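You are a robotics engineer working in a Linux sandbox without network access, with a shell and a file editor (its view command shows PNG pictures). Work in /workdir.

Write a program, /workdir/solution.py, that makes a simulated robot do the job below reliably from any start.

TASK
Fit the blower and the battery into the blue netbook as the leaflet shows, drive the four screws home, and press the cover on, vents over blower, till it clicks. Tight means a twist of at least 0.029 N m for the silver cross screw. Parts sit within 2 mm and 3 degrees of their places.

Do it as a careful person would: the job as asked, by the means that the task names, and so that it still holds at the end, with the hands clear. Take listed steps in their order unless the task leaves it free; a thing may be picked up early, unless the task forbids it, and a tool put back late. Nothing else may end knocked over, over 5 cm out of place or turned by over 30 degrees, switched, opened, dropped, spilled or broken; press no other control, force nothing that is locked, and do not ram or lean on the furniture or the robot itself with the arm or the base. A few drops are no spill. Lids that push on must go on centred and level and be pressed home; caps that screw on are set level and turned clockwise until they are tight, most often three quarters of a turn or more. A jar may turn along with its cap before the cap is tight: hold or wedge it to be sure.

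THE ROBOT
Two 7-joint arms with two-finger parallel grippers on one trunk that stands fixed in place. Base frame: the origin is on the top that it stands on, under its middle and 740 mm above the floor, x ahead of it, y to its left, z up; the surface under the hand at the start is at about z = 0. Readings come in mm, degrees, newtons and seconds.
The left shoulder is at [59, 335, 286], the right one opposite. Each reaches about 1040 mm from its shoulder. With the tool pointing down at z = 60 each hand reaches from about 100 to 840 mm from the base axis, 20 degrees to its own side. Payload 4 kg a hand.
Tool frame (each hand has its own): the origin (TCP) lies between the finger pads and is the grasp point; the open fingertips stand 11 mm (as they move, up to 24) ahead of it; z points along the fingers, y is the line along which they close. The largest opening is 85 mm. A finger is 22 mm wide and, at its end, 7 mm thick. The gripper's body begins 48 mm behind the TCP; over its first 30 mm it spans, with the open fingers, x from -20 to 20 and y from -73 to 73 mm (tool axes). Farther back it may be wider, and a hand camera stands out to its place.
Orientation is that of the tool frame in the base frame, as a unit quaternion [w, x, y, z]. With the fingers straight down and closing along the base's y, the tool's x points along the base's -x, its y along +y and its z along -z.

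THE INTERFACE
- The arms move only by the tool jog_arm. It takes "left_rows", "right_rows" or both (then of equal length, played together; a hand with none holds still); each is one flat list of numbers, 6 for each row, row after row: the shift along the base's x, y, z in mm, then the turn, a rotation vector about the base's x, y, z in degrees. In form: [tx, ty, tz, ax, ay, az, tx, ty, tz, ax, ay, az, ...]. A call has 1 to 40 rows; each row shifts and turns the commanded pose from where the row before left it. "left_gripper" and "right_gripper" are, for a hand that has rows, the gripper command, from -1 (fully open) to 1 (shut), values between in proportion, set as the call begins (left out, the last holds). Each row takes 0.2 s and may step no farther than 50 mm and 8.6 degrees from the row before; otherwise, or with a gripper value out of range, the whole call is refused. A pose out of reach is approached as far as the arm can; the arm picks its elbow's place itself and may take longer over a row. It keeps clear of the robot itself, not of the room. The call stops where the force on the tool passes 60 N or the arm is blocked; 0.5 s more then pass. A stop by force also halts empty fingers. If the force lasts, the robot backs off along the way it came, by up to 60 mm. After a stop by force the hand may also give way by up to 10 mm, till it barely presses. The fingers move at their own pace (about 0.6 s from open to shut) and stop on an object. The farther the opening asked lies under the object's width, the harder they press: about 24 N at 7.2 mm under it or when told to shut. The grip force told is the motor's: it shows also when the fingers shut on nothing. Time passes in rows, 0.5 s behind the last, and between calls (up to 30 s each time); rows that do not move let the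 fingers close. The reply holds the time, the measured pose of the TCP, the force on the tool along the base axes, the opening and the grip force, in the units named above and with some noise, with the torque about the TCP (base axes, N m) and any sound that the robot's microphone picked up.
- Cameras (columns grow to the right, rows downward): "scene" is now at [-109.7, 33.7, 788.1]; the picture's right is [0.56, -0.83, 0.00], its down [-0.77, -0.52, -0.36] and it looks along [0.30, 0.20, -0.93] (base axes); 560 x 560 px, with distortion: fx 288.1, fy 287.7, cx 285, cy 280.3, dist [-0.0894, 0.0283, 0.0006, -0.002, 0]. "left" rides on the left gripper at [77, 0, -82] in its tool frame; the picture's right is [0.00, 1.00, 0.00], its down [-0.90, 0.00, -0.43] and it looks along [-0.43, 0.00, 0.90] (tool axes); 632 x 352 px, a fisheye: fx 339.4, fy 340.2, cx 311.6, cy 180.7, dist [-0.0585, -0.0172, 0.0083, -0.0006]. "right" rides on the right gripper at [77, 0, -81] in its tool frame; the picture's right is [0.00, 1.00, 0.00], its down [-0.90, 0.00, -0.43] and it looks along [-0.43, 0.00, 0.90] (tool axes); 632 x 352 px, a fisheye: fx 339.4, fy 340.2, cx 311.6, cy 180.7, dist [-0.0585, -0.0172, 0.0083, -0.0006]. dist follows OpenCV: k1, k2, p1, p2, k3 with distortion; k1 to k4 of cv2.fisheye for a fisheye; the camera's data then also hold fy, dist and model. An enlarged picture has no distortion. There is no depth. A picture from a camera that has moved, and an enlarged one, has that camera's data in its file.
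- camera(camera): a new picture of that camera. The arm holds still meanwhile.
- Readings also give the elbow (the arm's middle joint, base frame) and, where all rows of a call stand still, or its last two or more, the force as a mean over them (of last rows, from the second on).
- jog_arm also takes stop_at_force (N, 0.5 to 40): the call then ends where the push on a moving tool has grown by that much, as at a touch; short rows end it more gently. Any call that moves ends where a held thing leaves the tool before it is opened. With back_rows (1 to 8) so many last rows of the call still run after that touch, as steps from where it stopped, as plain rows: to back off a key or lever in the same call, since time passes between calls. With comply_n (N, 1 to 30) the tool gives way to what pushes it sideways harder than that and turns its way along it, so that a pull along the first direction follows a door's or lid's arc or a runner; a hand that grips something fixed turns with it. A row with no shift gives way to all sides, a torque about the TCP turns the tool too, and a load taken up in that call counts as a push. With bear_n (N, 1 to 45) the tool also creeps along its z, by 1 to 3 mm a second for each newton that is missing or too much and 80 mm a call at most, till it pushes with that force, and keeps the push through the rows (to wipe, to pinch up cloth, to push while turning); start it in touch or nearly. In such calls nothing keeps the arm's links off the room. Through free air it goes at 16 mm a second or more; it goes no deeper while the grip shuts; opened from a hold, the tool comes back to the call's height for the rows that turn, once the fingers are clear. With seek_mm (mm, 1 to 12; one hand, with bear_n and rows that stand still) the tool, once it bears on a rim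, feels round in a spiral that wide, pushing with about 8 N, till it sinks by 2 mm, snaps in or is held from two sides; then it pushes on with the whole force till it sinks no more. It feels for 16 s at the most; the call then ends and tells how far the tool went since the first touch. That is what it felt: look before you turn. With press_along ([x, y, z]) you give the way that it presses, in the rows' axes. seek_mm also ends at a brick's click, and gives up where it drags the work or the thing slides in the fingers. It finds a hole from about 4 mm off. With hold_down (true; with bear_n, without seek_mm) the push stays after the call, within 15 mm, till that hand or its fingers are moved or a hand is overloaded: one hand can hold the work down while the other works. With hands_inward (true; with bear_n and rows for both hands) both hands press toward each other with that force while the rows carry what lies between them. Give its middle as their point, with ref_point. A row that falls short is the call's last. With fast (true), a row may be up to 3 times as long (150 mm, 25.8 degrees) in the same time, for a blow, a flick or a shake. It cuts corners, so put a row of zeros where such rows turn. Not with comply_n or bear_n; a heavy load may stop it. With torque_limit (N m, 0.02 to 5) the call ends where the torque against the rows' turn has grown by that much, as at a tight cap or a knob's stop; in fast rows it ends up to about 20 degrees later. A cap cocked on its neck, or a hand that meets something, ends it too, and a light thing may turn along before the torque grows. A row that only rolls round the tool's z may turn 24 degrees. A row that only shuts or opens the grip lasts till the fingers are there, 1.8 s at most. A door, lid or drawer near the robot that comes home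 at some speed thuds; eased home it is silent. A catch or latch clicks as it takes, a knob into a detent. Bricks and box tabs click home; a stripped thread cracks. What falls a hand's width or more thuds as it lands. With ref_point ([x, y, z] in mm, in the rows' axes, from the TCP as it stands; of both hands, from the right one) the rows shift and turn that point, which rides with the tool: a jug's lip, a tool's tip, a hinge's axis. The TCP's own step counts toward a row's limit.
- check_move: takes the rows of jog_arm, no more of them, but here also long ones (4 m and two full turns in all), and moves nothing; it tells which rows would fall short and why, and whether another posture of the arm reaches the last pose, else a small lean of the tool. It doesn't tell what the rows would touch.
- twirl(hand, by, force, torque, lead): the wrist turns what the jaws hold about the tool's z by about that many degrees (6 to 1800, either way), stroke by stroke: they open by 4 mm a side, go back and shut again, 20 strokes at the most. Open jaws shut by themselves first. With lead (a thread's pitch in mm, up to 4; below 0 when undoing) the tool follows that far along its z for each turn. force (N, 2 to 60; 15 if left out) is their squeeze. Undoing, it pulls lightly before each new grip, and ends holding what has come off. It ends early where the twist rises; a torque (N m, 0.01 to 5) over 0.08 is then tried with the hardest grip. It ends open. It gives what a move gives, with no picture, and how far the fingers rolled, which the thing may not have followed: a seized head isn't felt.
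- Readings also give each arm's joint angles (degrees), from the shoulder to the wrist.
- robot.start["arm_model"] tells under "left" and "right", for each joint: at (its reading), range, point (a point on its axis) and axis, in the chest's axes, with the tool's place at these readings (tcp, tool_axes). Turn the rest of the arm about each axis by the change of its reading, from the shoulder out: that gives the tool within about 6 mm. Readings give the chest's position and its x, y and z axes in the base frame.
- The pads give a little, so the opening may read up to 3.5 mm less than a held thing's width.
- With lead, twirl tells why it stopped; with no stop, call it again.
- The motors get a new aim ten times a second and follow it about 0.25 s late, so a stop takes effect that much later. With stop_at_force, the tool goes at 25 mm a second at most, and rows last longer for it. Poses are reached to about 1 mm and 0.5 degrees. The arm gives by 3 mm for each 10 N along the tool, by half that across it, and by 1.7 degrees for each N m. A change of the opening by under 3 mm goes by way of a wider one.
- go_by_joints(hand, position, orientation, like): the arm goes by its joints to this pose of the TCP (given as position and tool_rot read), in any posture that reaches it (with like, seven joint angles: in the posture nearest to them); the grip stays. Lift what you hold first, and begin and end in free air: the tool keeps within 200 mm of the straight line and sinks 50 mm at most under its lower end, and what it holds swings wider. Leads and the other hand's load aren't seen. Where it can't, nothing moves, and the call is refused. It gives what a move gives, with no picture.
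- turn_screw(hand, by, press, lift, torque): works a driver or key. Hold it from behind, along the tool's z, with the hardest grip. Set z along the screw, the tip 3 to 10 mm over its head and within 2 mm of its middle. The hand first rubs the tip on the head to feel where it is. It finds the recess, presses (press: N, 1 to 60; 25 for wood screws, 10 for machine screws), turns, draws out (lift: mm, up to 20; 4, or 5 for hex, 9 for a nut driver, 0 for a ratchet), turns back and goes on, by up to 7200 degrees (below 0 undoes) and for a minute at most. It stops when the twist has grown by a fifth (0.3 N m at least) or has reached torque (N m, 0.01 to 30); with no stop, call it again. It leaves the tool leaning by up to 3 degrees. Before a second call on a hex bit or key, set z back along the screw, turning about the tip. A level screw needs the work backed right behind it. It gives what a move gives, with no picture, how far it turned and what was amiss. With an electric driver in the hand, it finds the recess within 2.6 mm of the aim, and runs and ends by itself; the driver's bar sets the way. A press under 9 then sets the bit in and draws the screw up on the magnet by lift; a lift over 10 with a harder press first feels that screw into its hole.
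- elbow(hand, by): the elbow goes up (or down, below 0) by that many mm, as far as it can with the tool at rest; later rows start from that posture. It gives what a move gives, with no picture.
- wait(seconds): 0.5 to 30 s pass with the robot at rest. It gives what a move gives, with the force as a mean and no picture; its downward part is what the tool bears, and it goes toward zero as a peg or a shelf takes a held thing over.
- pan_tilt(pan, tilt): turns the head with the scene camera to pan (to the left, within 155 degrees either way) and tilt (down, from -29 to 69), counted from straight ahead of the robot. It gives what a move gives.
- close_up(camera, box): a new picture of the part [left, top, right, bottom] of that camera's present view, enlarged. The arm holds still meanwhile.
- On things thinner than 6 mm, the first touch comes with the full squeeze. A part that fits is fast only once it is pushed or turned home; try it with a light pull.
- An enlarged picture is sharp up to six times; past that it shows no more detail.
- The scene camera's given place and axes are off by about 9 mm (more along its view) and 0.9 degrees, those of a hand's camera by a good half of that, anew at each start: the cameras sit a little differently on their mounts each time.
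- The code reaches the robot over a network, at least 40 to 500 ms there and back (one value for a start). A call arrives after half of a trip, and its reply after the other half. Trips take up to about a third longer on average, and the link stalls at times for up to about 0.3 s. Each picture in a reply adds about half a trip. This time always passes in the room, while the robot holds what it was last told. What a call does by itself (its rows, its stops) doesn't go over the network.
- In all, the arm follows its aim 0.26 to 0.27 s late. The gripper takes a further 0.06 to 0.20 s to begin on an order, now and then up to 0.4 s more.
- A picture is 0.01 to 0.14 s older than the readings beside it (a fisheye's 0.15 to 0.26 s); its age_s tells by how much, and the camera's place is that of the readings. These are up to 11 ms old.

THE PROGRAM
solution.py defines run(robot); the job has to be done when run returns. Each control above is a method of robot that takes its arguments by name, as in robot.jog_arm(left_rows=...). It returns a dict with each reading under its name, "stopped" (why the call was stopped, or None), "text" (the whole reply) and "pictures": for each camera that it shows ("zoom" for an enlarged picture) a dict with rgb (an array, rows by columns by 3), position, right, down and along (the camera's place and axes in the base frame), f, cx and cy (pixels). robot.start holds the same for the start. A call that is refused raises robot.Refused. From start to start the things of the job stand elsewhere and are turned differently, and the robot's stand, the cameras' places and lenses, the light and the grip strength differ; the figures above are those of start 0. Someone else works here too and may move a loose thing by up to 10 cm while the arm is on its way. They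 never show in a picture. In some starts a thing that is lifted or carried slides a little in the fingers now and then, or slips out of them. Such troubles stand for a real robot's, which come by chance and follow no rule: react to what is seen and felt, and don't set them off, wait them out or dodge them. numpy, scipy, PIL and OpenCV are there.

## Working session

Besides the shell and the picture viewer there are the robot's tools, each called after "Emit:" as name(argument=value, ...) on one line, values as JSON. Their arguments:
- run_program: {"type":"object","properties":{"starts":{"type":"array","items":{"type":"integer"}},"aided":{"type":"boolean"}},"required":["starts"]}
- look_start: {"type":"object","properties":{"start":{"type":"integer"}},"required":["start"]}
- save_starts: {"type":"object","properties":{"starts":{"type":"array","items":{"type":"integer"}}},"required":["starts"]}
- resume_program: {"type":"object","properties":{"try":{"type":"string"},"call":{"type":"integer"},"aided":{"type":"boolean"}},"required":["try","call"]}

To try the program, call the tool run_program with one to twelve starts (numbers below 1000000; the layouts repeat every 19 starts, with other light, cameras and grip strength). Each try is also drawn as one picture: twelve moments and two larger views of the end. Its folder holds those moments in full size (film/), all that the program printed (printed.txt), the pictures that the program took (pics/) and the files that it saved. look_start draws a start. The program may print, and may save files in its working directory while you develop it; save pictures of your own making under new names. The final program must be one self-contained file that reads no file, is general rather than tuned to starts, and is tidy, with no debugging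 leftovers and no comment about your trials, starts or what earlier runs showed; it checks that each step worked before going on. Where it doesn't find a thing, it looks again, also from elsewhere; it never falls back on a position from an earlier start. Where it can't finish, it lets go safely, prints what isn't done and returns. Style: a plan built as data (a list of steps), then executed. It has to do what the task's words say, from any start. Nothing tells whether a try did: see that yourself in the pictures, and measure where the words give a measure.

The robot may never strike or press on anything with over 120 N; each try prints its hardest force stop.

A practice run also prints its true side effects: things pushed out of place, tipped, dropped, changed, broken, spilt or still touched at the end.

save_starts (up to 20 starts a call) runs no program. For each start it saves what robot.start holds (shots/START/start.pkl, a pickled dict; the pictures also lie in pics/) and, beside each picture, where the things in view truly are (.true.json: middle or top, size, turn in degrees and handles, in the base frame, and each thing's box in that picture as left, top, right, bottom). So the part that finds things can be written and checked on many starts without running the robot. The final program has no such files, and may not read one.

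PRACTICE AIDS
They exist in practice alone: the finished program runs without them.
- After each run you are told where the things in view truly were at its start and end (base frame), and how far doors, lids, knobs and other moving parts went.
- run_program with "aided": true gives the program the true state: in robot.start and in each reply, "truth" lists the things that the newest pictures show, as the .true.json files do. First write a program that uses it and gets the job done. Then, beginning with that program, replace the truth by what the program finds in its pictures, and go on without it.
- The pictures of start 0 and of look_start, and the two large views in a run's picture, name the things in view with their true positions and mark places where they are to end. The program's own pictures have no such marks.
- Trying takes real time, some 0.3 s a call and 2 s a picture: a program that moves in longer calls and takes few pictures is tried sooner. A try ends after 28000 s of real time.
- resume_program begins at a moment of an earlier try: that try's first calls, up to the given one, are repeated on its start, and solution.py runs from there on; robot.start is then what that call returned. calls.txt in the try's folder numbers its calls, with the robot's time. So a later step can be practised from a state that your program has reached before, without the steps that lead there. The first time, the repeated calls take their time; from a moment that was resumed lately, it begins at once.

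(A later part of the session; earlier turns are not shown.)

```bash
cd /workdir; cat src/h_bench.py
```

```text
# ---------------------------------------------------------------- knowing where things are

WORK_LOW, WORK_HIGH = (-60, -620), (540, 950)
TILE = 65


class Bench:
    """The robot at its table, and what it knows of the things there.

    `screws` are the loose ones; `heights` has the head's height for each hole with a screw in it.
    `leads` are searches, each with its place, that may turn up a missing screw.
    """

    def __init__(self, robot):
        self.link, self.hands = Link(robot), {}
        self.room = {"table": [box(flat(), (-2000, 2000), (-2000, 2000), (-100, 0))], "trunk": TRUNK}
        for side in ("right", "left"):
            self.hands[side] = Hand(self.link, side, self.hands, self.room)
        self.head = Head(self.link, "scene", self.hands)
        self.things = things_of_the_job()
        self.netbook, self.blower, self.battery, self.cover, self.foot, self.driver = self.things
        self.screws, self.heights, self.leads, self.no_screws, self.numbers = [], {}, [], [], itertools.count(1)
        self.overview, self.viewpoints = [], [(0, 0), (30, 20), (-30, -15)] * 3
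        self.hand, self.looked = None, False
        self.driver_stowed, self.driver_seat = True, flat(z=DRIVER_REST)

    def note(self, thing, pose, seat=None):
        """Remember where a thing is. `seat` is its pose in the netbook, once it is fitted there."""
        if thing is self.netbook:
            pose = flat(*pose[:2, 3], 0, yaw_of(pose))
        if thing.name in self.room and apart(thing.pose, pose) > 20:
            self.vacate(thing)
        thing.pose, thing.seat = pose, seat
        self.room[thing.name] = thing.shape.blocks(pose)
        if thing is self.foot and self.driver_stowed:
            self.note(self.driver, flat(*pose[:2, 3]) @ self.driver_seat)
        if thing is self.netbook:
            for part in self.things:
                if part.seat is not None:
                    self.note(part, pose @ part.seat, part.seat)

    def vacate(self, thing):
        """The thing has left its place. The stand that it may have lain on is still there."""
        if thing.base and thing.home is None:
            self.terrain.add(thing.body.corners())
        del self.room[thing.name]

    @property
    def terrain(self):
        return self.room["clutter"][0]

    def resting_things(self):
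        return [thing for thing in self.things + self.screws if thing.name in self.room]

    def known_boxes(self):
        """Boxes round the things that are known, without the screws but with the netbook's mat."""
        return [box(self.netbook.pose, *MAT_SPANS)] + [
            block for thing in self.things for block in self.room.get(thing.name, ())]

    def relief(self, points, without=()):
        """The height of what lies at these places."""
        local = apply(inverse(self.netbook.pose), points)[..., :2]
        tops = MAT_SPANS[2][1] * np.all(np.abs(local) < (MAT_SPANS[0][1], MAT_SPANS[1][1]), -1)
        for thing in self.resting_things():
            if thing not in without:
                own = apply(inverse(thing.pose), points)
                tops = np.maximum(tops, thing.model.heights(own) + (points - own)[..., 2])
        for index, hole in enumerate(HOLES):
            tops = np.where(length(local - hole) < 3, self.heights.get(index, SCREW_SET), tops)
        return tops

    def hole(self, index, height):
        """The middle of a standoff; once the battery is in, midway between that and the middle of its tab."""
        middle = apply(self.netbook.pose, (*HOLES[index], 0))
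        if self.battery.seat is not None:
            middle = (middle + apply(self.battery.pose, (*TABS[index], 0))) / 2
        return flat(*middle[:2], height)

    # -- the two arms

    def park(self):
        """Both arms out of the way. One may have to wait for the other."""
        for hand in self.hands.values():
            with contextlib.suppress(Trouble):
                hand.park()
        for hand in self.hands.values():
            hand.park()

    def parked(self):
        return all(hand.parked for hand in self.hands.values())

    def other(self, hand):
        return next(other for other in self.hands.values() if other is not hand)

    def use(self, hand):
        """Let this hand work, with the other one parked."""
        if len(self.other(hand).load):
            raise OutOfReach("the hand that holds something can't get there")
        self.other(hand).park()
        self.hand = hand
        if not hand.calibrated:
            self.calibrate(hand)

    def face(self, point, distance, slant=0):
        """Bring the working hand's camera to face the point, or else the other hand's."""
        try:
            self.use(self.hand)
            self.hand.face(point, distance, slant)
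        except OutOfReach:
            self.use(self.other(self.hand))
            self.hand.face(point, distance, slant)

    def calibrate(self, hand):
        """Learn how the hand's camera sits on its mount, from views of the netbook with the wrist rolled."""
        for _ in range(3):
            views, way = [], -1 if hand.posture[6] < 0 else 1
            for distance, slant, roll in ((200, 20, 120), (290, 0, 40), (190, 25, -40), (230, -15, -120)):
                hand.face(self.netbook.middle, distance, slant, roll=way * roll)
                if not views:
                    self.spot(self.netbook, [hand.look(self.netbook.middle, 290)], 130)
                views.append(self.hide_parts(hand.look(self.netbook.middle, 190)))
            middle = self.netbook.middle[:2]
            fits = [search(NETBOOK, [view], middle - 30, middle + 30, 0) for view in views]
            seen = [fit.pose if fit else self.netbook.pose for fit in fits]
            fit = measure(NETBOOK, views, self.netbook.pose, 6, (10, 10, 1, 0, 0, 5), mount=hand.mount, seen=seen)
            if fit.score > 0.7:
                hand.calibrated = True
                return self.note(self.netbook, fit.pose)
            hand.mount[:] = 0
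        raise Trouble(f"the {hand.side} camera's pictures of the netbook don't agree")

    def calibrate_head(self):
        """Correct the head camera so that it sees the netbook where a hand has measured it."""
        views = [view for view in self.overview if view.mount is self.head.mount]
        seen = search(NETBOOK, views, self.netbook.middle[:2] - 40, self.netbook.middle[:2] + 40, 0)
        if seen:
            self.head.mount[:3] += (self.netbook.pose - seen.pose)[:3, 3] @ self.head.carrier[:3, :3]
            measure(NETBOOK, views, self.netbook.pose, 6, np.zeros(6), mount=self.head.mount)

    # -- seeing the whole table

    def survey(self):
        """Pictures of the whole table: from the head, and from each hand where its arm hides the table.

        Each survey is taken from a little elsewhere than the last.
        """
        pan, slant = self.viewpoints.pop(0)
        self.park()
        self.head.face(pan, 69)
        views = [self.head.look((330, y, 0), 400) for y in (0, -620, 620)]
        self.overview = balanced(views + [self.head.look((x, y, 0), 150) for y in range(-560, 841, 280) for x in (85, 365)])
        if "walls" not in self.room:
            self.room.update(surroundings(self.overview, []))
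        left_wall = self.room["walls"][1].corners()[:, 1].min()
        for side, y in (("left", np.clip(left_wall - 330, 300, 620)), ("right", -460)):
            hand = self.hands[side]
            hand.face((170, y, 0), 450, slant, yaws=(-15, 0, 15, 165, 180, 195))
            self.overview += balanced(hand.look((130, y + dy, 0), radius) for dy, radius in ((0, 330), (-150, 160), (130, 160)))
            hand.park()

    def find_things(self):
        """Find the loose things and all obstacles in the survey's pictures."""
        for thing in self.things:
            if thing.seat is None and thing.shape is not DRIVER_STANDS and (thing.pose is None or thing.name in self.room):
                fit = self.seek(thing, self.overview, WORK_LOW, WORK_HIGH, thing.base)
                if fit and (thing.pose is None or apart(fit.pose, thing.pose) > 8):
                    self.note(thing, flat(*fit.pose[:2, 3], thing.base, yaw_of(fit.pose)))
        self.room.update(surroundings(self.overview, self.known_boxes()))
        for view in self.overview:
            if any(hand.calibrated and view.mount is hand.mount for hand in self.hands.values()):
                self.terrain.carve(view)
        for right, left in itertools.pairwise(np.linspace(WORK_LOW[1], WORK_HIGH[1], 5)):
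            self.note_specks(self.overview, (WORK_LOW[0], right), (WORK_HIGH[0], left))

    def look_round(self):
        for hand in self.hands.values():
            with contextlib.suppress(Trouble):
                hand.lift(70)
        self.survey()
        fit = search(NETBOOK, self.overview, WORK_LOW, WORK_HIGH, 0)
        if fit is None:
            raise Trouble("the netbook is not in sight")
        self.note(self.netbook, fit.pose)
        self.use(self.hands["right"])
        self.calibrate_head()
        self.find_things()
        for thing in self.things:
            if thing.pose is None:
                self.locate(self.foot if thing is self.driver else thing)
        self.looked = True

    # -- seeing one thing

    def seek(self, thing, views, low, high, base):
        if thing is self.driver:
            return fallen_driver(views, low, high, self.relief(apply(thing.pose, rect(0, 50, -3, 3) @ np.eye(2, 3)), [thing]).max())
        return search(thing.model, views, low, high, base)

    def spot(self, thing, views, margin):
        """Note the thing's pose if the views show it within `margin` of where it was, be it higher or lower."""
        middle, fits = thing.pose[:2, 3], []
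        for base in [thing.pose[2, 3]] + [0, 10, 20] * (thing.name in SEATS):
            if not any(fit.score > 0.75 for fit in fits):
                fits += filter(None, [self.seek(thing, views, middle - margin, middle + margin, base)])
        if fits:
            self.note(thing, max(fits, key=lambda fit: fit.score).pose, thing.seat)
        return bool(fits)

    def hide_parts(self, view):
        """Mark where the view shows things that lie in the netbook."""
        for part in (self.blower, self.battery):
            if part.name in self.room and self.netbook.body.distance(part.pose[:3, 3]) < 0:
                view.hide(part.body.corners())
        return view

    def track_netbook(self, view):
        """Refine the netbook's pose from a picture of a part of it. False if it isn't where it was."""
        fit = measure(NETBOOK, [self.hide_parts(view)], self.netbook.pose, 2, (0.7, 0.7, 0, 0, 0, 0.2))
        if fit.score > 0.6:
            self.note(self.netbook, fit.pose)
        return fit.score > 0.6

    def view_of(self, thing, margin, slant=0):
        """A picture from above of the thing and of `margin` round it."""
        radius = thing.model.radius + margin
        least, slant = (260, slant + 20) if thing is self.foot else (170, slant)
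        self.face(thing.middle, np.clip(2 * radius - 50, least, 430), slant)
        view = self.hand.look(thing.middle, radius)
        self.terrain.carve(view)
        return view

    def locate(self, thing):
        """Measure the thing from close by, looking farther afield if need be. Gives the picture.

        With something in the hand the arm stays low, and takes no survey.
        """
        for last_try, slant in ((False, 0), (False, 0), (False, 12), (True, -12)):
            if thing.pose is not None:
                before, view = thing.pose, self.view_of(thing, 25, slant)
                if self.spot(thing, [view], 25):
                    if apart(before, thing.pose) < 20:
                        return view
                    continue
                margin = 240 if thing is self.driver else 130
                if self.spot(thing, [self.view_of(thing, margin, slant)], margin):
                    continue
            if self.viewpoints and not (last_try or len(self.hand.load)):
                self.survey()
                self.find_things()
        raise Trouble(f"the {thing.name} is not in sight")

    def check_foot(self, doubtful=False):
        """Measure the foot and see that the screwdriver stands in it; if in doubt, also how. Gives the picture."""
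        view = self.locate(self.foot)
        neck = apply(self.foot.pose, corners((-3, 0, 3), (-3, 0, 3), range(31, 62, 2)))
        if doubtful or is_handle(view.sample(neck[None])[0]).mean() < 0.05:
            self.face(self.foot.middle, 330)
            seat = standing_driver(self.hand.look(self.foot.middle, 150), self.foot.pose)
            if seat is None:
                self.lose_driver(self.foot.pose)
                raise Trouble("the screwdriver is not in its foot")
            self.driver_seat = seat
            self.note(self.foot, self.foot.pose)
        return view

    def lose_driver(self, pose):
        self.driver.shape, self.driver_stowed = DRIVER_LIES, False
        self.note(self.driver, flat(*pose[:2, 3]))

    # -- seeing screws

    def note_screw(self, shape, pose):
        """The loose screw at this pose, be it known or new."""
        screw = next((screw for screw in self.screws if apart(screw.pose, pose) < 7), None)
        if screw is None:
            screw = Thing(f"screw {next(self.numbers)}", shape)
            self.screws.append(screw)
        screw.shape = shape
        self.note(screw, pose)
        return screw

    def forget(self, screw):
        self.screws.remove(screw)
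        self.room.pop(screw.name, None)

    def dismiss(self, screw):
        """What was taken for a screw is none, or is gone."""
        self.forget(screw)
        self.no_screws.append(screw.pose)

    def may_be_screw(self, pose):
        taken = self.no_screws + [self.hole(index, 0) for index in self.heights]
        return all(apart(pose, other) > 5 for other in taken)

    def note_specks(self, views, low, high):
        for own in by_camera(views):
            for pose in (flat(*spot) for spot in specks(own, low, high, self.known_boxes())):
                if self.may_be_screw(pose) and all(apart(pose, screw.pose) > 18 for screw in self.screws):
                    self.note_screw(SCREW_STANDS, pose)

    def resting(self, view, pose, level):
        """Where a screw rests that shows at this pose, with its top `level` over that."""
        pixel, bases = view.pixels(apply(pose, (0, 0, level))), np.arange(0, 30, 0.2)
        tops = np.array([view.ground(pixel, base + level) for base in bases])
        best = np.argmin(10 * np.abs(self.relief(tops, self.screws) - bases) + np.abs(bases - pose[2, 3]))
        return flat(*tops[best, :2], bases[best], yaw_of(pose))

    def screws_in(self, view, place, radius):
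        """The shapes and poses of the loose screws that the view shows within `radius` of a place."""
        heads = screw_heads([view], place, radius, place[2], 3 + radius // 4)
        seen = [(SCREW_LIES, pose) for pose in lying_screws(view, place, radius, place[2])]
        seen += [(SCREW_STANDS, head.pose) for head in heads if is_screw(head)]
        seen += [(SCREW_ON_ITS_HEAD, head_down_screw(view, head)) for head in heads]
        found = []
        for shape, pose in seen:
            if pose is not None:
                pose = self.resting(view, pose, shape.model.level)
                if self.may_be_screw(pose) and all(apart(pose, other) > 6 for _, other in found):
                    found.append((shape, pose))
        return found

    def locate_screw(self, screw):
        """Measure a screw from close by, however it rests. Gives the picture."""
        for slant in (0, 15, -10):
            before, view = screw.pose, self.view_of(screw, 18, slant)
            seen = self.screws_in(view, screw.pose[:3, 3], 16)
            if seen:
                screw.shape, pose = min(seen, key=lambda entry: apart(entry[1], screw.pose))
                screw.sure = True
                self.note(screw, pose)
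                if slant or abs(pose - before)[2, 3] < 4:
                    return view
        self.dismiss(screw)
        self.suspect(screw.pose, screw.sure)
        raise Trouble("a screw is not where it was")

    def scan(self, x, y):
        """Look for screws on a stretch of bare table, from a slant, which shows their shanks."""
        self.face(np.array([x, y, 0]), 330, 30)
        views = balanced(self.hand.look((x + dx, y + dy, 0), 85) for dx, dy in corners((-65, 65), (-65, 65)))
        self.note_specks(views, (x - 150, y - 150), (x + 150, y + 150))

    def comb(self, x, y):
        """Look for screws from close by, whatever they lie on."""
        around = corners(*[np.arange(-30, 31, 10)] * 2, (0,)) + (x, y, 0)
        place = np.array([x, y, np.median(self.relief(around, self.screws))])
        self.face(place, 170)
        for shape, pose in self.screws_in(self.hand.look(place, 45), place, 42):
            self.note_screw(shape, pose)

    def suspect(self, pose, sure=True):
        """A screw is missing, perhaps near this pose. If it surely was there, that is the first place to search."""
        middle, *tiles = sorted(corners(*[(-TILE, 0, TILE)] * 2) + pose[:2, 3], key=lambda tile: length(tile - pose[:2, 3]))
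        leads = [(self.comb, middle), (self.scan, middle), *[(self.comb, tile) for tile in tiles]]
        self.leads = leads + self.leads if sure else self.leads + leads[1:2]

    def plan_search(self):
        """Leads for the whole table, for the netbook and for the surroundings of each other thing."""
        self.no_screws, middle = [], self.netbook.middle[:2]
        shift = np.random.default_rng(next(self.numbers)).uniform(-20, 20, 2)
        stretches = sorted(corners((90, 330), middle[1] + np.arange(-700, 300, 240)) + shift,
                           key=lambda spot: length(spot - (100, middle[1] - 280)))
        tiles = [apply(self.netbook.pose, corners(np.arange(-2.5, 3) * TILE, np.arange(-1.5, 2) * TILE, (0,))),
                 *[apply(thing.pose, corners(*[(-TILE / 2, TILE / 2)] * 2, (0,))) for thing in (self.foot, self.cover)],
                 apply(self.battery.home, corners(np.arange(-1.5, 2) * TILE, (-TILE / 2, TILE / 2), (0,)))]
        self.leads = [(self.scan, spot) for spot in stretches] + [(self.comb, tile[:2] + shift) for tile in np.vstack(tiles)]

    def leads_followed(self):
        return not self.leads or len(self.screws) + len(self.heights) >= len(HOLES)

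    def follow_leads(self):
        while not self.leads_followed():
            look, (x, y) = self.leads.pop(0)
            with contextlib.suppress(OutOfReach):
                look(x, y)
```

```bash
cd /workdir; cat src/f_motion.py
```

```text
# ---------------------------------------------------------------- cameras and hands

class Stuck(Trouble):
    """The robot has refused a call."""


class OutOfReach(Trouble):
    """No posture of the arm does what is asked."""


class Link:
    """The robot with its newest readings."""

    def __init__(self, robot):
        self.robot, self.now, self.heard = robot, robot.start, ""

    def call(self, control, **arguments):
        plain = {name: value.ravel().tolist() if isinstance(value, (np.ndarray, np.generic)) and np.ndim(value)
                 else value for name, value in arguments.items()}
        try:
            reply = getattr(self.robot, control)(**plain)
        except self.robot.Refused as refusal:
            raise Stuck(f"{control} was refused: {refusal}") from None
        if "left_position" in reply:
            self.now = reply
        self.heard += " ".join(line for line in reply["text"].splitlines() if "heard" in line)
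        return reply


class Camera:
    """Takes enlarged pictures of chosen places and marks where the robot hides the view."""

    def __init__(self, link, name, hands):
        self.link, self.name, self.hands = link, name, hands
        self.lens, self.mount = link.robot.start["pictures"][name], np.zeros(6)
        self.carrier, self.aim = None, np.eye(4)

    def look(self, point, radius, at_load=False):
        """A picture of everything within `radius` of the point, or None if the camera doesn't face it."""
        lens, (rows, columns) = self.lens, self.lens["rgb"].shape[:2]
        x, y, z = apply(inverse(self.carrier @ frame(self.mount[:3], self.mount[3:]) @ self.aim), point)
        bearing, width = np.arctan2(np.hypot(x, y), z), np.arctan2(radius, length(np.array([x, y, z])))
        angles = np.clip([bearing, bearing + width, bearing - width], -1.2, 1.2)
        spread = angles if lens["model"] == "fisheye" else np.tan(np.clip(angles, -1, 1))
        spread = lens["f"] * spread * (1 + lens["dist"][0] * spread ** 2 + lens["dist"][1] * spread ** 4)
        column, row = np.array([lens["cx"], lens["cy"]]) + spread[0] * unit(np.array([x, y]))
        wide = max((spread[1] - spread[2]) / 2, columns / 12)
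        if not (-wide / 2 < column < columns + wide / 2 and -wide / 2 < row < rows + wide / 2):
            return None
        wide = min(wide, columns / 2 - 2)
        column, row = np.clip(column, wide, columns - 1 - wide), np.clip(row, 10, rows - 11)
        high = min(wide, row, rows - 1 - row)
        reply = self.link.call("close_up", camera=self.name,
                               box=np.round([column - wide, row - high, column + wide, row + high]).astype(int))
        view = View(reply["pictures"]["zoom"], self.carrier, self.mount)
        self.mark_robot(view, at_load)
        return view

    def mark_robot(self, view, at_load):
        directions = unit(corners(*[(-1, 0, 1)] * 3)) * 1.12
        for block in TRUNK[:5]:
            view.hide(block.corners())
        for low, high in itertools.pairwise(np.linspace(-1, 1, 9) * TRUNK[5].half[2]):
            view.hide(apply(TRUNK[5].pose, corners((-22, 22), (-22, 22), (low, high))))
        for hand in self.hands.values():
            for centre, radius in zip(*hand.body(with_hand=hand.side != self.name)):
                view.hide(centre + (radius + 4) * directions)
            if hand.side == self.name:
                for block in hand_outline(hand.opening):
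                    view.hide(apply(hand.pose, block))
            if len(hand.load) and not at_load:
                view.hide(apply(hand.pose, np.vstack([ball[:3] + 1.4 * ball[3] * directions for ball in hand.load])))


class Head(Camera):
    def face(self, pan, tilt):
        self.link.call("pan_tilt", pan=pan, tilt=tilt)
        picture = self.link.call("camera", camera="scene")["pictures"]["scene"]
        self.carrier = frame(picture["position"])
        self.carrier[:3, :3] = axes_of(picture)


Stance = namedtuple("Stance", "pose posture score")
SWIVELS = (0, -25, 25, -50, 50)
UNFIT, NO_LOAD = -1000.0, np.zeros((0, 4))
DETOURS = np.array([[15, 0, 0, 0, 0, 0, 0], [0, 10, 0, -20, 0, 10, 0], [0, 0, 20, 0, 0, 0, 0], [0, 0, 0, 0, 0, 0, 50]])


class Hand(Camera):
    """An arm, its gripper and its camera.

    `room` maps names to the boxes that it must keep clear of; `dead_ends` are postures that it could not get to.
    """

    def __init__(self, link, side, hands, room):
        super().__init__(link, side, hands)
        self.side, self.room, self.calibrated = side, room, False
        self.linkage = Linkage(link.now["arm_model"][side], np.array(link.now["chest position"]))
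        self.eye = frame(apply(inverse(self.pose), self.lens["position"]))
        self.aim[:3, :3] = self.pose[:3, :3].T @ axes_of(self.lens)
        self.load, self.still, self.trail, self.dead_ends = NO_LOAD, False, [], []

    def reading(self, name):
        return np.array(self.link.now[f"{self.side}_{name}"], float)

    @property
    def pose(self):
        pose = frame(self.reading("position"))
        pose[:3, :3] = Rotation.from_quat(np.roll(self.reading("tool_rot"), -1)).as_matrix()
        return pose

    @property
    def posture(self):
        return self.reading("joint angles")

    @property
    def opening(self):
        return float(self.reading("opening"))

    def look(self, point, radius, at_load=False):
        if not self.still:
            self.command("wait", seconds=0.5)
        self.carrier, self.still = self.pose @ self.eye, True
        return super().look(point, radius, at_load)

    def body(self, with_hand=True, parked=False):
        (centres,), radii = self.linkage.balls([*PARKED, 0] if parked else self.posture, hand_balls(self.opening))
        post, post_radii = self.linkage.post()
        count = len(radii) if with_hand else 10
        return np.vstack([post, centres[:count]]), np.r_[post_radii, radii[:count]]

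    # -- planning

    def clearance(self, postures, opening, load=NO_LOAD, touching=(), alone=False):
        """The least gap to anything in each posture.

        The fingers' ends and the load may meet `touching`. If `alone`, the other arm counts as parked.
        """
        own = hand_balls(opening)
        centres, radii = self.linkage.balls(postures, np.vstack([own, load]))
        rest = np.r_[:10, 10 + FINGER_BALLS:10 + len(own)]
        gaps = [ball_gaps(centres[:, 7:], radii[7:], *self.linkage.post()),
                ball_gaps(centres[:, 10:], radii[10:], centres[:, None, :3], radii[:3])]
        gaps += [ball_gaps(centres, radii, *hand.body(parked=alone)) - 20
                 for hand in self.hands.values() if hand is not self]
        for name, blocks in self.room.items():
            tested = rest if name in touching else slice(None)
            gaps += [(block.distance(centres[:, tested]) - radii[tested]).min(1) for block in blocks]
        return np.min(gaps, 0)

    def stances(self, poses, opening, load=NO_LOAD, touching=(), rise=0.0, stroke=0, spindle=DOWN, near=None):
        """For each pose, the best posture and how good it is, there and `rise` higher.

        The tool must be able to turn clockwise by `stroke` about `spindle`, which is a pose in its own axes.
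        The elbow swings to either side in such strokes.
        """
        poses = np.reshape(poses, (-1, 4, 4))
        best = [Stance(pose, None, UNFIT) for pose in poses]
        trials = [(lift, 0, 0) for lift in {0.0, rise}]
        trials += [(0, roll, swing) for roll in np.linspace(0, stroke, 5) for swing in (0, 40, -40) if stroke]
        for swivel in SWIVELS[:1] if stroke else SWIVELS:
            postures, spare = self.linkage.solve(poses, swivel)
            spare[behind_trunk(self.linkage.forward(postures)[0])] = 0
            alive = np.flatnonzero([room > 2 and stance.score < 30 for room, stance in zip(spare, best)])
            gap = np.full(len(poses), 25.0)
            for lift, roll, swing in trials:
                if len(alive):
                    turned = flat(z=lift) @ poses[alive] @ spindle @ flat(yaw=-roll) @ inverse(spindle)
                    tried, room = self.linkage.solve(turned, swivel + swing)
                    if not swing:
                        wrapped = np.abs(postures[alive, 6] + roll * self.linkage.signs[6] - tried[:, 6]) > 120
                        spare[alive] = np.minimum(spare[alive], room - 4 * bool(stroke) - 99 * wrapped)
                    gap[alive] = np.minimum(gap[alive], self.clearance(tried, opening, load, touching, True))
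                    alive = alive[(spare[alive] > 2) & (gap[alive] > -3)]
            way = np.abs(postures - (self.posture if near is None else near)).max(1)
            scores = gap + 2 * np.minimum(gap - 6, 0) + np.minimum(spare, 12) - 0.08 * abs(swivel) - 0.02 * way
            scores -= 25 * sum(np.abs(postures - end)[:, :6].max(1) < 25 for end in self.dead_ends)
            for i in alive:
                if scores[i] > best[i].score:
                    best[i] = Stance(poses[i], postures[i], scores[i])
        return best

    def stance(self, poses, opening, costs=0.0, **demands):
        """The best of these poses after their costs."""
        options = self.stances(poses, opening, **demands)
        scores = np.array([option.score for option in options]) - costs
        return options[scores.argmax()]._replace(score=scores.max())

    def route(self, start, goal):
        """Postures that lead from `start` to `goal` clear of everything, as low as that can be done, or None."""
        rng = np.random.default_rng(0)
        ends = self.linkage.forward([start, goal])[2][:, :3, 3]
        end_gaps = self.clearance([start, goal], self.opening, self.load)

        def margin(path):
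            """By how much the path keeps the gap that is wanted: 20 mm, less near an end that has less."""
            steps = np.vstack([np.linspace(a, b, int(np.abs(b - a).max() / 1.5) + 2) for a, b in itertools.pairwise(path)])
            ways = length(self.linkage.forward(steps)[2][:, None, :3, 3] - ends)
            wanted = np.minimum((end_gaps - 2 + 0.15 * ways).min(1), 20)
            gaps = self.clearance(steps, self.opening, self.load)
            return (gaps - wanted).min(), (gaps - np.minimum(wanted, 4)).min()

        def paths():
            """Ways over the top at rising heights, with detours once the straight ones are 100 mm higher."""
            heights = (0, 25, 50, 85, 130, 180, 250, 350, 450)
            tops = {height: [self.linkage.raised(end, ends[:, 2].min() + height) for end in (start, goal)] for height in heights}
            tries = [(height + 100 * (count > 0) + 6 * count, height, count) for height in heights for count in range(25)]
            for _, height, count in sorted(tries):
                up, down = tops[height]
                yield [start, up, *[(up + down) / 2 + rng.normal(size=4) @ DETOURS] * (count > 0), down, goal]

        best, most = None, -np.inf
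        for path in filter(self.linkage.allows, paths()):
            spare, safety = margin(path)
            if spare >= 0:
                return path
            if spare > most and safety > -4:
                best, most = path, spare
        return best

    # -- moving

    def command(self, control, **arguments):
        self.still = False
        reply = self.link.call(control, **arguments)
        if len(self.load) and ("left the tool" in reply["text"] or self.opening < 2.5):
            self.load = NO_LOAD
            raise Trouble("the held thing slipped out of the fingers")
        return reply

    def go(self, pose, posture):
        return self.command("go_by_joints", hand=self.side, position=pose[:3, 3], like=np.array(posture, float),
                            orientation=np.roll(Rotation.from_matrix(pose[:3, :3]).as_quat(), 1))

    def hop(self, pose, posture, halvings=4):
        """Go by the joints. If the robot sees no way, go in two halves, or a short way along a straight line.

        An arm that meets something goes back to where it set out.
        """
        outset = self.pose, self.posture
        try:
            reply = self.go(pose, posture)
            if "left the tool" in (reply["stopped"] or ""):
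                reply = self.go(pose, posture)
        except Stuck:
            if np.abs(posture - self.posture).max() < 15 and length((pose - self.pose)[:3, 3]) < 70:
                return self.glide(pose)
            if not halvings:
                raise
            half = (posture + self.posture) / 2
            self.hop(self.linkage.forward(half)[2][0], half, halvings - 1)
            return self.hop(pose, posture, halvings - 1)
        if reply["stopped"] and length(self.pose[:3, 3] - pose[:3, 3]) > 3:
            self.go(*outset)
            raise Trouble(f"the {self.side} arm was stopped: {reply['stopped']}")

    def glide(self, pose):
        way = np.r_[(pose - self.pose)[:3, 3], turn_of(pose @ inverse(self.pose))]
        count = min(40, int(max(length(way[:3]) / 8, length(way[3:]) / 4)) + 1)
        self.jog([way / count] * count)
        if length(self.pose[:3, 3] - pose[:3, 3]) > 6:
            raise Trouble(f"the {self.side} arm can't get to {np.round(pose[:3, 3])}")

    def follow(self, path):
        for a, b in itertools.pairwise(path):
            if np.abs(b - a).max() > 0.01:
                for posture in np.linspace(a, b, int(np.abs(b - a)[:6].max() / 45) + 2)[1:]:
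                    yield posture

    def travel(self, stance):
        """Go to the stance. If there is no way from here, go back the way the arm came, and on from there."""
        for back in range(len(self.trail) + 1):
            retreat = [self.posture, *self.trail[::-1][:back]]
            path = self.route(retreat[-1], stance.posture)
            if path:
                break
        else:
            self.dead_ends.append(stance.posture)
            raise OutOfReach(f"the {self.side} arm has no free way")
        self.trail = (self.trail[:len(self.trail) - back] + path)[-10:]
        *between, last = [*self.follow(retreat + path)] or [stance.posture]
        try:
            for posture in between:
                self.hop(self.linkage.forward(posture)[2][0], posture)
            self.hop(stance.pose, last)
        except Stuck:
            self.dead_ends.append(stance.posture)
            raise

    def nudge(self, pose):
        """A short and straight move that leaves the elbow where it is."""
        (posture,), _ = self.linkage.solve(pose, self.posture[2])
        self.hop(pose, posture)

    def approach(self, stance, rise):
        """Go to the place `rise` above the stance."""
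        above = flat(z=rise) @ stance.pose
        self.travel(Stance(above, self.linkage.solve(above, stance.posture[2])[0][0], stance.score))

    def settle(self, pose, within=0.6):
        """Move to a pose close by, and aim off by a part of what is missed till it is reached."""
        aim = pose
        for tries in range(3):
            miss = (pose - self.pose)[:3, 3]
            if length(miss * (1, 1, 0.6)) < within and length(turn_of(inverse(pose) @ self.pose)) < within:
                return
            aim = flat(*np.clip(miss, -1, 1) / 2) @ aim if tries else pose
            self.nudge(aim)

    def jog(self, rows, **options):
        return self.command("jog_arm", **{self.side + "_rows": np.array(rows, float)}, **options)

    def roll(self, angle, pose, first=(), **options):
        """After the `first` rows, turn the tool about the z axis of `pose`, which rides with it."""
        count = int(np.ceil(abs(angle) / 8.5))
        return self.jog([*first] + [[0, 0, 0, *(angle / count * pose[:3, 2])]] * count,
                        ref_point=(pose - self.pose)[:3, 3], **options)

    def lift(self, height):
        self.nudge(flat(z=height) @ self.pose)

    def touch(self, depth, force, step=1.0):
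        """Go down by `depth` at most, till something is met. True if it was."""
        count = min(40, int(np.ceil(depth / step)))
        return bool(self.jog([[0, 0, -depth / count, 0, 0, 0]] * count, stop_at_force=force)["stopped"])

    def fingers(self, opening):
        if opening > 0:
            self.load = NO_LOAD
        self.jog([0] * 6, **{self.side + "_gripper": float(np.clip(1 - opening / 42.6, -1, 1))})

    def face(self, point, distance, slant=0, yaws=range(0, 360, 15), roll=None):
        """Bring the camera `distance` from the point, `slant` degrees from straight above it, with a free view.

        It looks past what the hand holds. `roll` is an angle wished for the last joint.
        """
        line = apply(self.eye @ frame(turn=(0, -10, 0)), corners((0,), (0,), range(60, 260, 10)))
        aside = 22 * any(length(line - ball[:3]).min() < ball[3] + 8 for ball in self.load)
        poses, costs = [], []
        for farther, ahead, off, yaw in itertools.product((0, 50, 120), (10, 25)[:2 - bool(len(self.load))],
                                                          (0, -10, 12, 25), yaws):
            pose = flat(*point, yaw) @ DOWN @ frame(turn=(0, -slant - off, 0)) @ flat(z=-distance - farther)
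            poses.append(pose @ frame(turn=(aside, ahead, 0)) @ inverse(self.eye))
            costs.append(0.1 * farther + 0.8 * abs(off))
        poses, costs = np.array(poses), np.array(costs)
        rays = np.linspace(point, (poses @ self.eye)[:, :3, 3], 16)[2:]
        blocks = [block for blocks in self.room.values() for block in blocks if block.distance(point) > 4]
        blocked = np.min([block.distance(rays) for block in blocks], (0, 1)) < 5
        costs += 25 * blocked
        if roll is not None:
            costs += 0.25 * np.abs(self.linkage.solve(poses, 0)[0][:, 6] - roll)
        for most in (5, 15, np.inf):
            tried = np.flatnonzero(costs <= costs.min() + most)
            stance = self.stance(poses[tried], self.opening, costs[tried], load=self.load)
            if stance.score > 28 - costs.min() - most:
                break
        if stance.posture is None:
            raise OutOfReach(f"the {self.side} hand can't get a view of {np.round(point[:2])}")
        self.travel(stance)

    @property
    def parked(self):
        return np.abs(self.posture[:6] - PARKED).max() < 12

    def park(self):
        if not self.parked:
            posture = np.r_[PARKED, self.posture[6]]
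            self.travel(Stance(self.linkage.forward(posture)[2][0], posture, 0))
```

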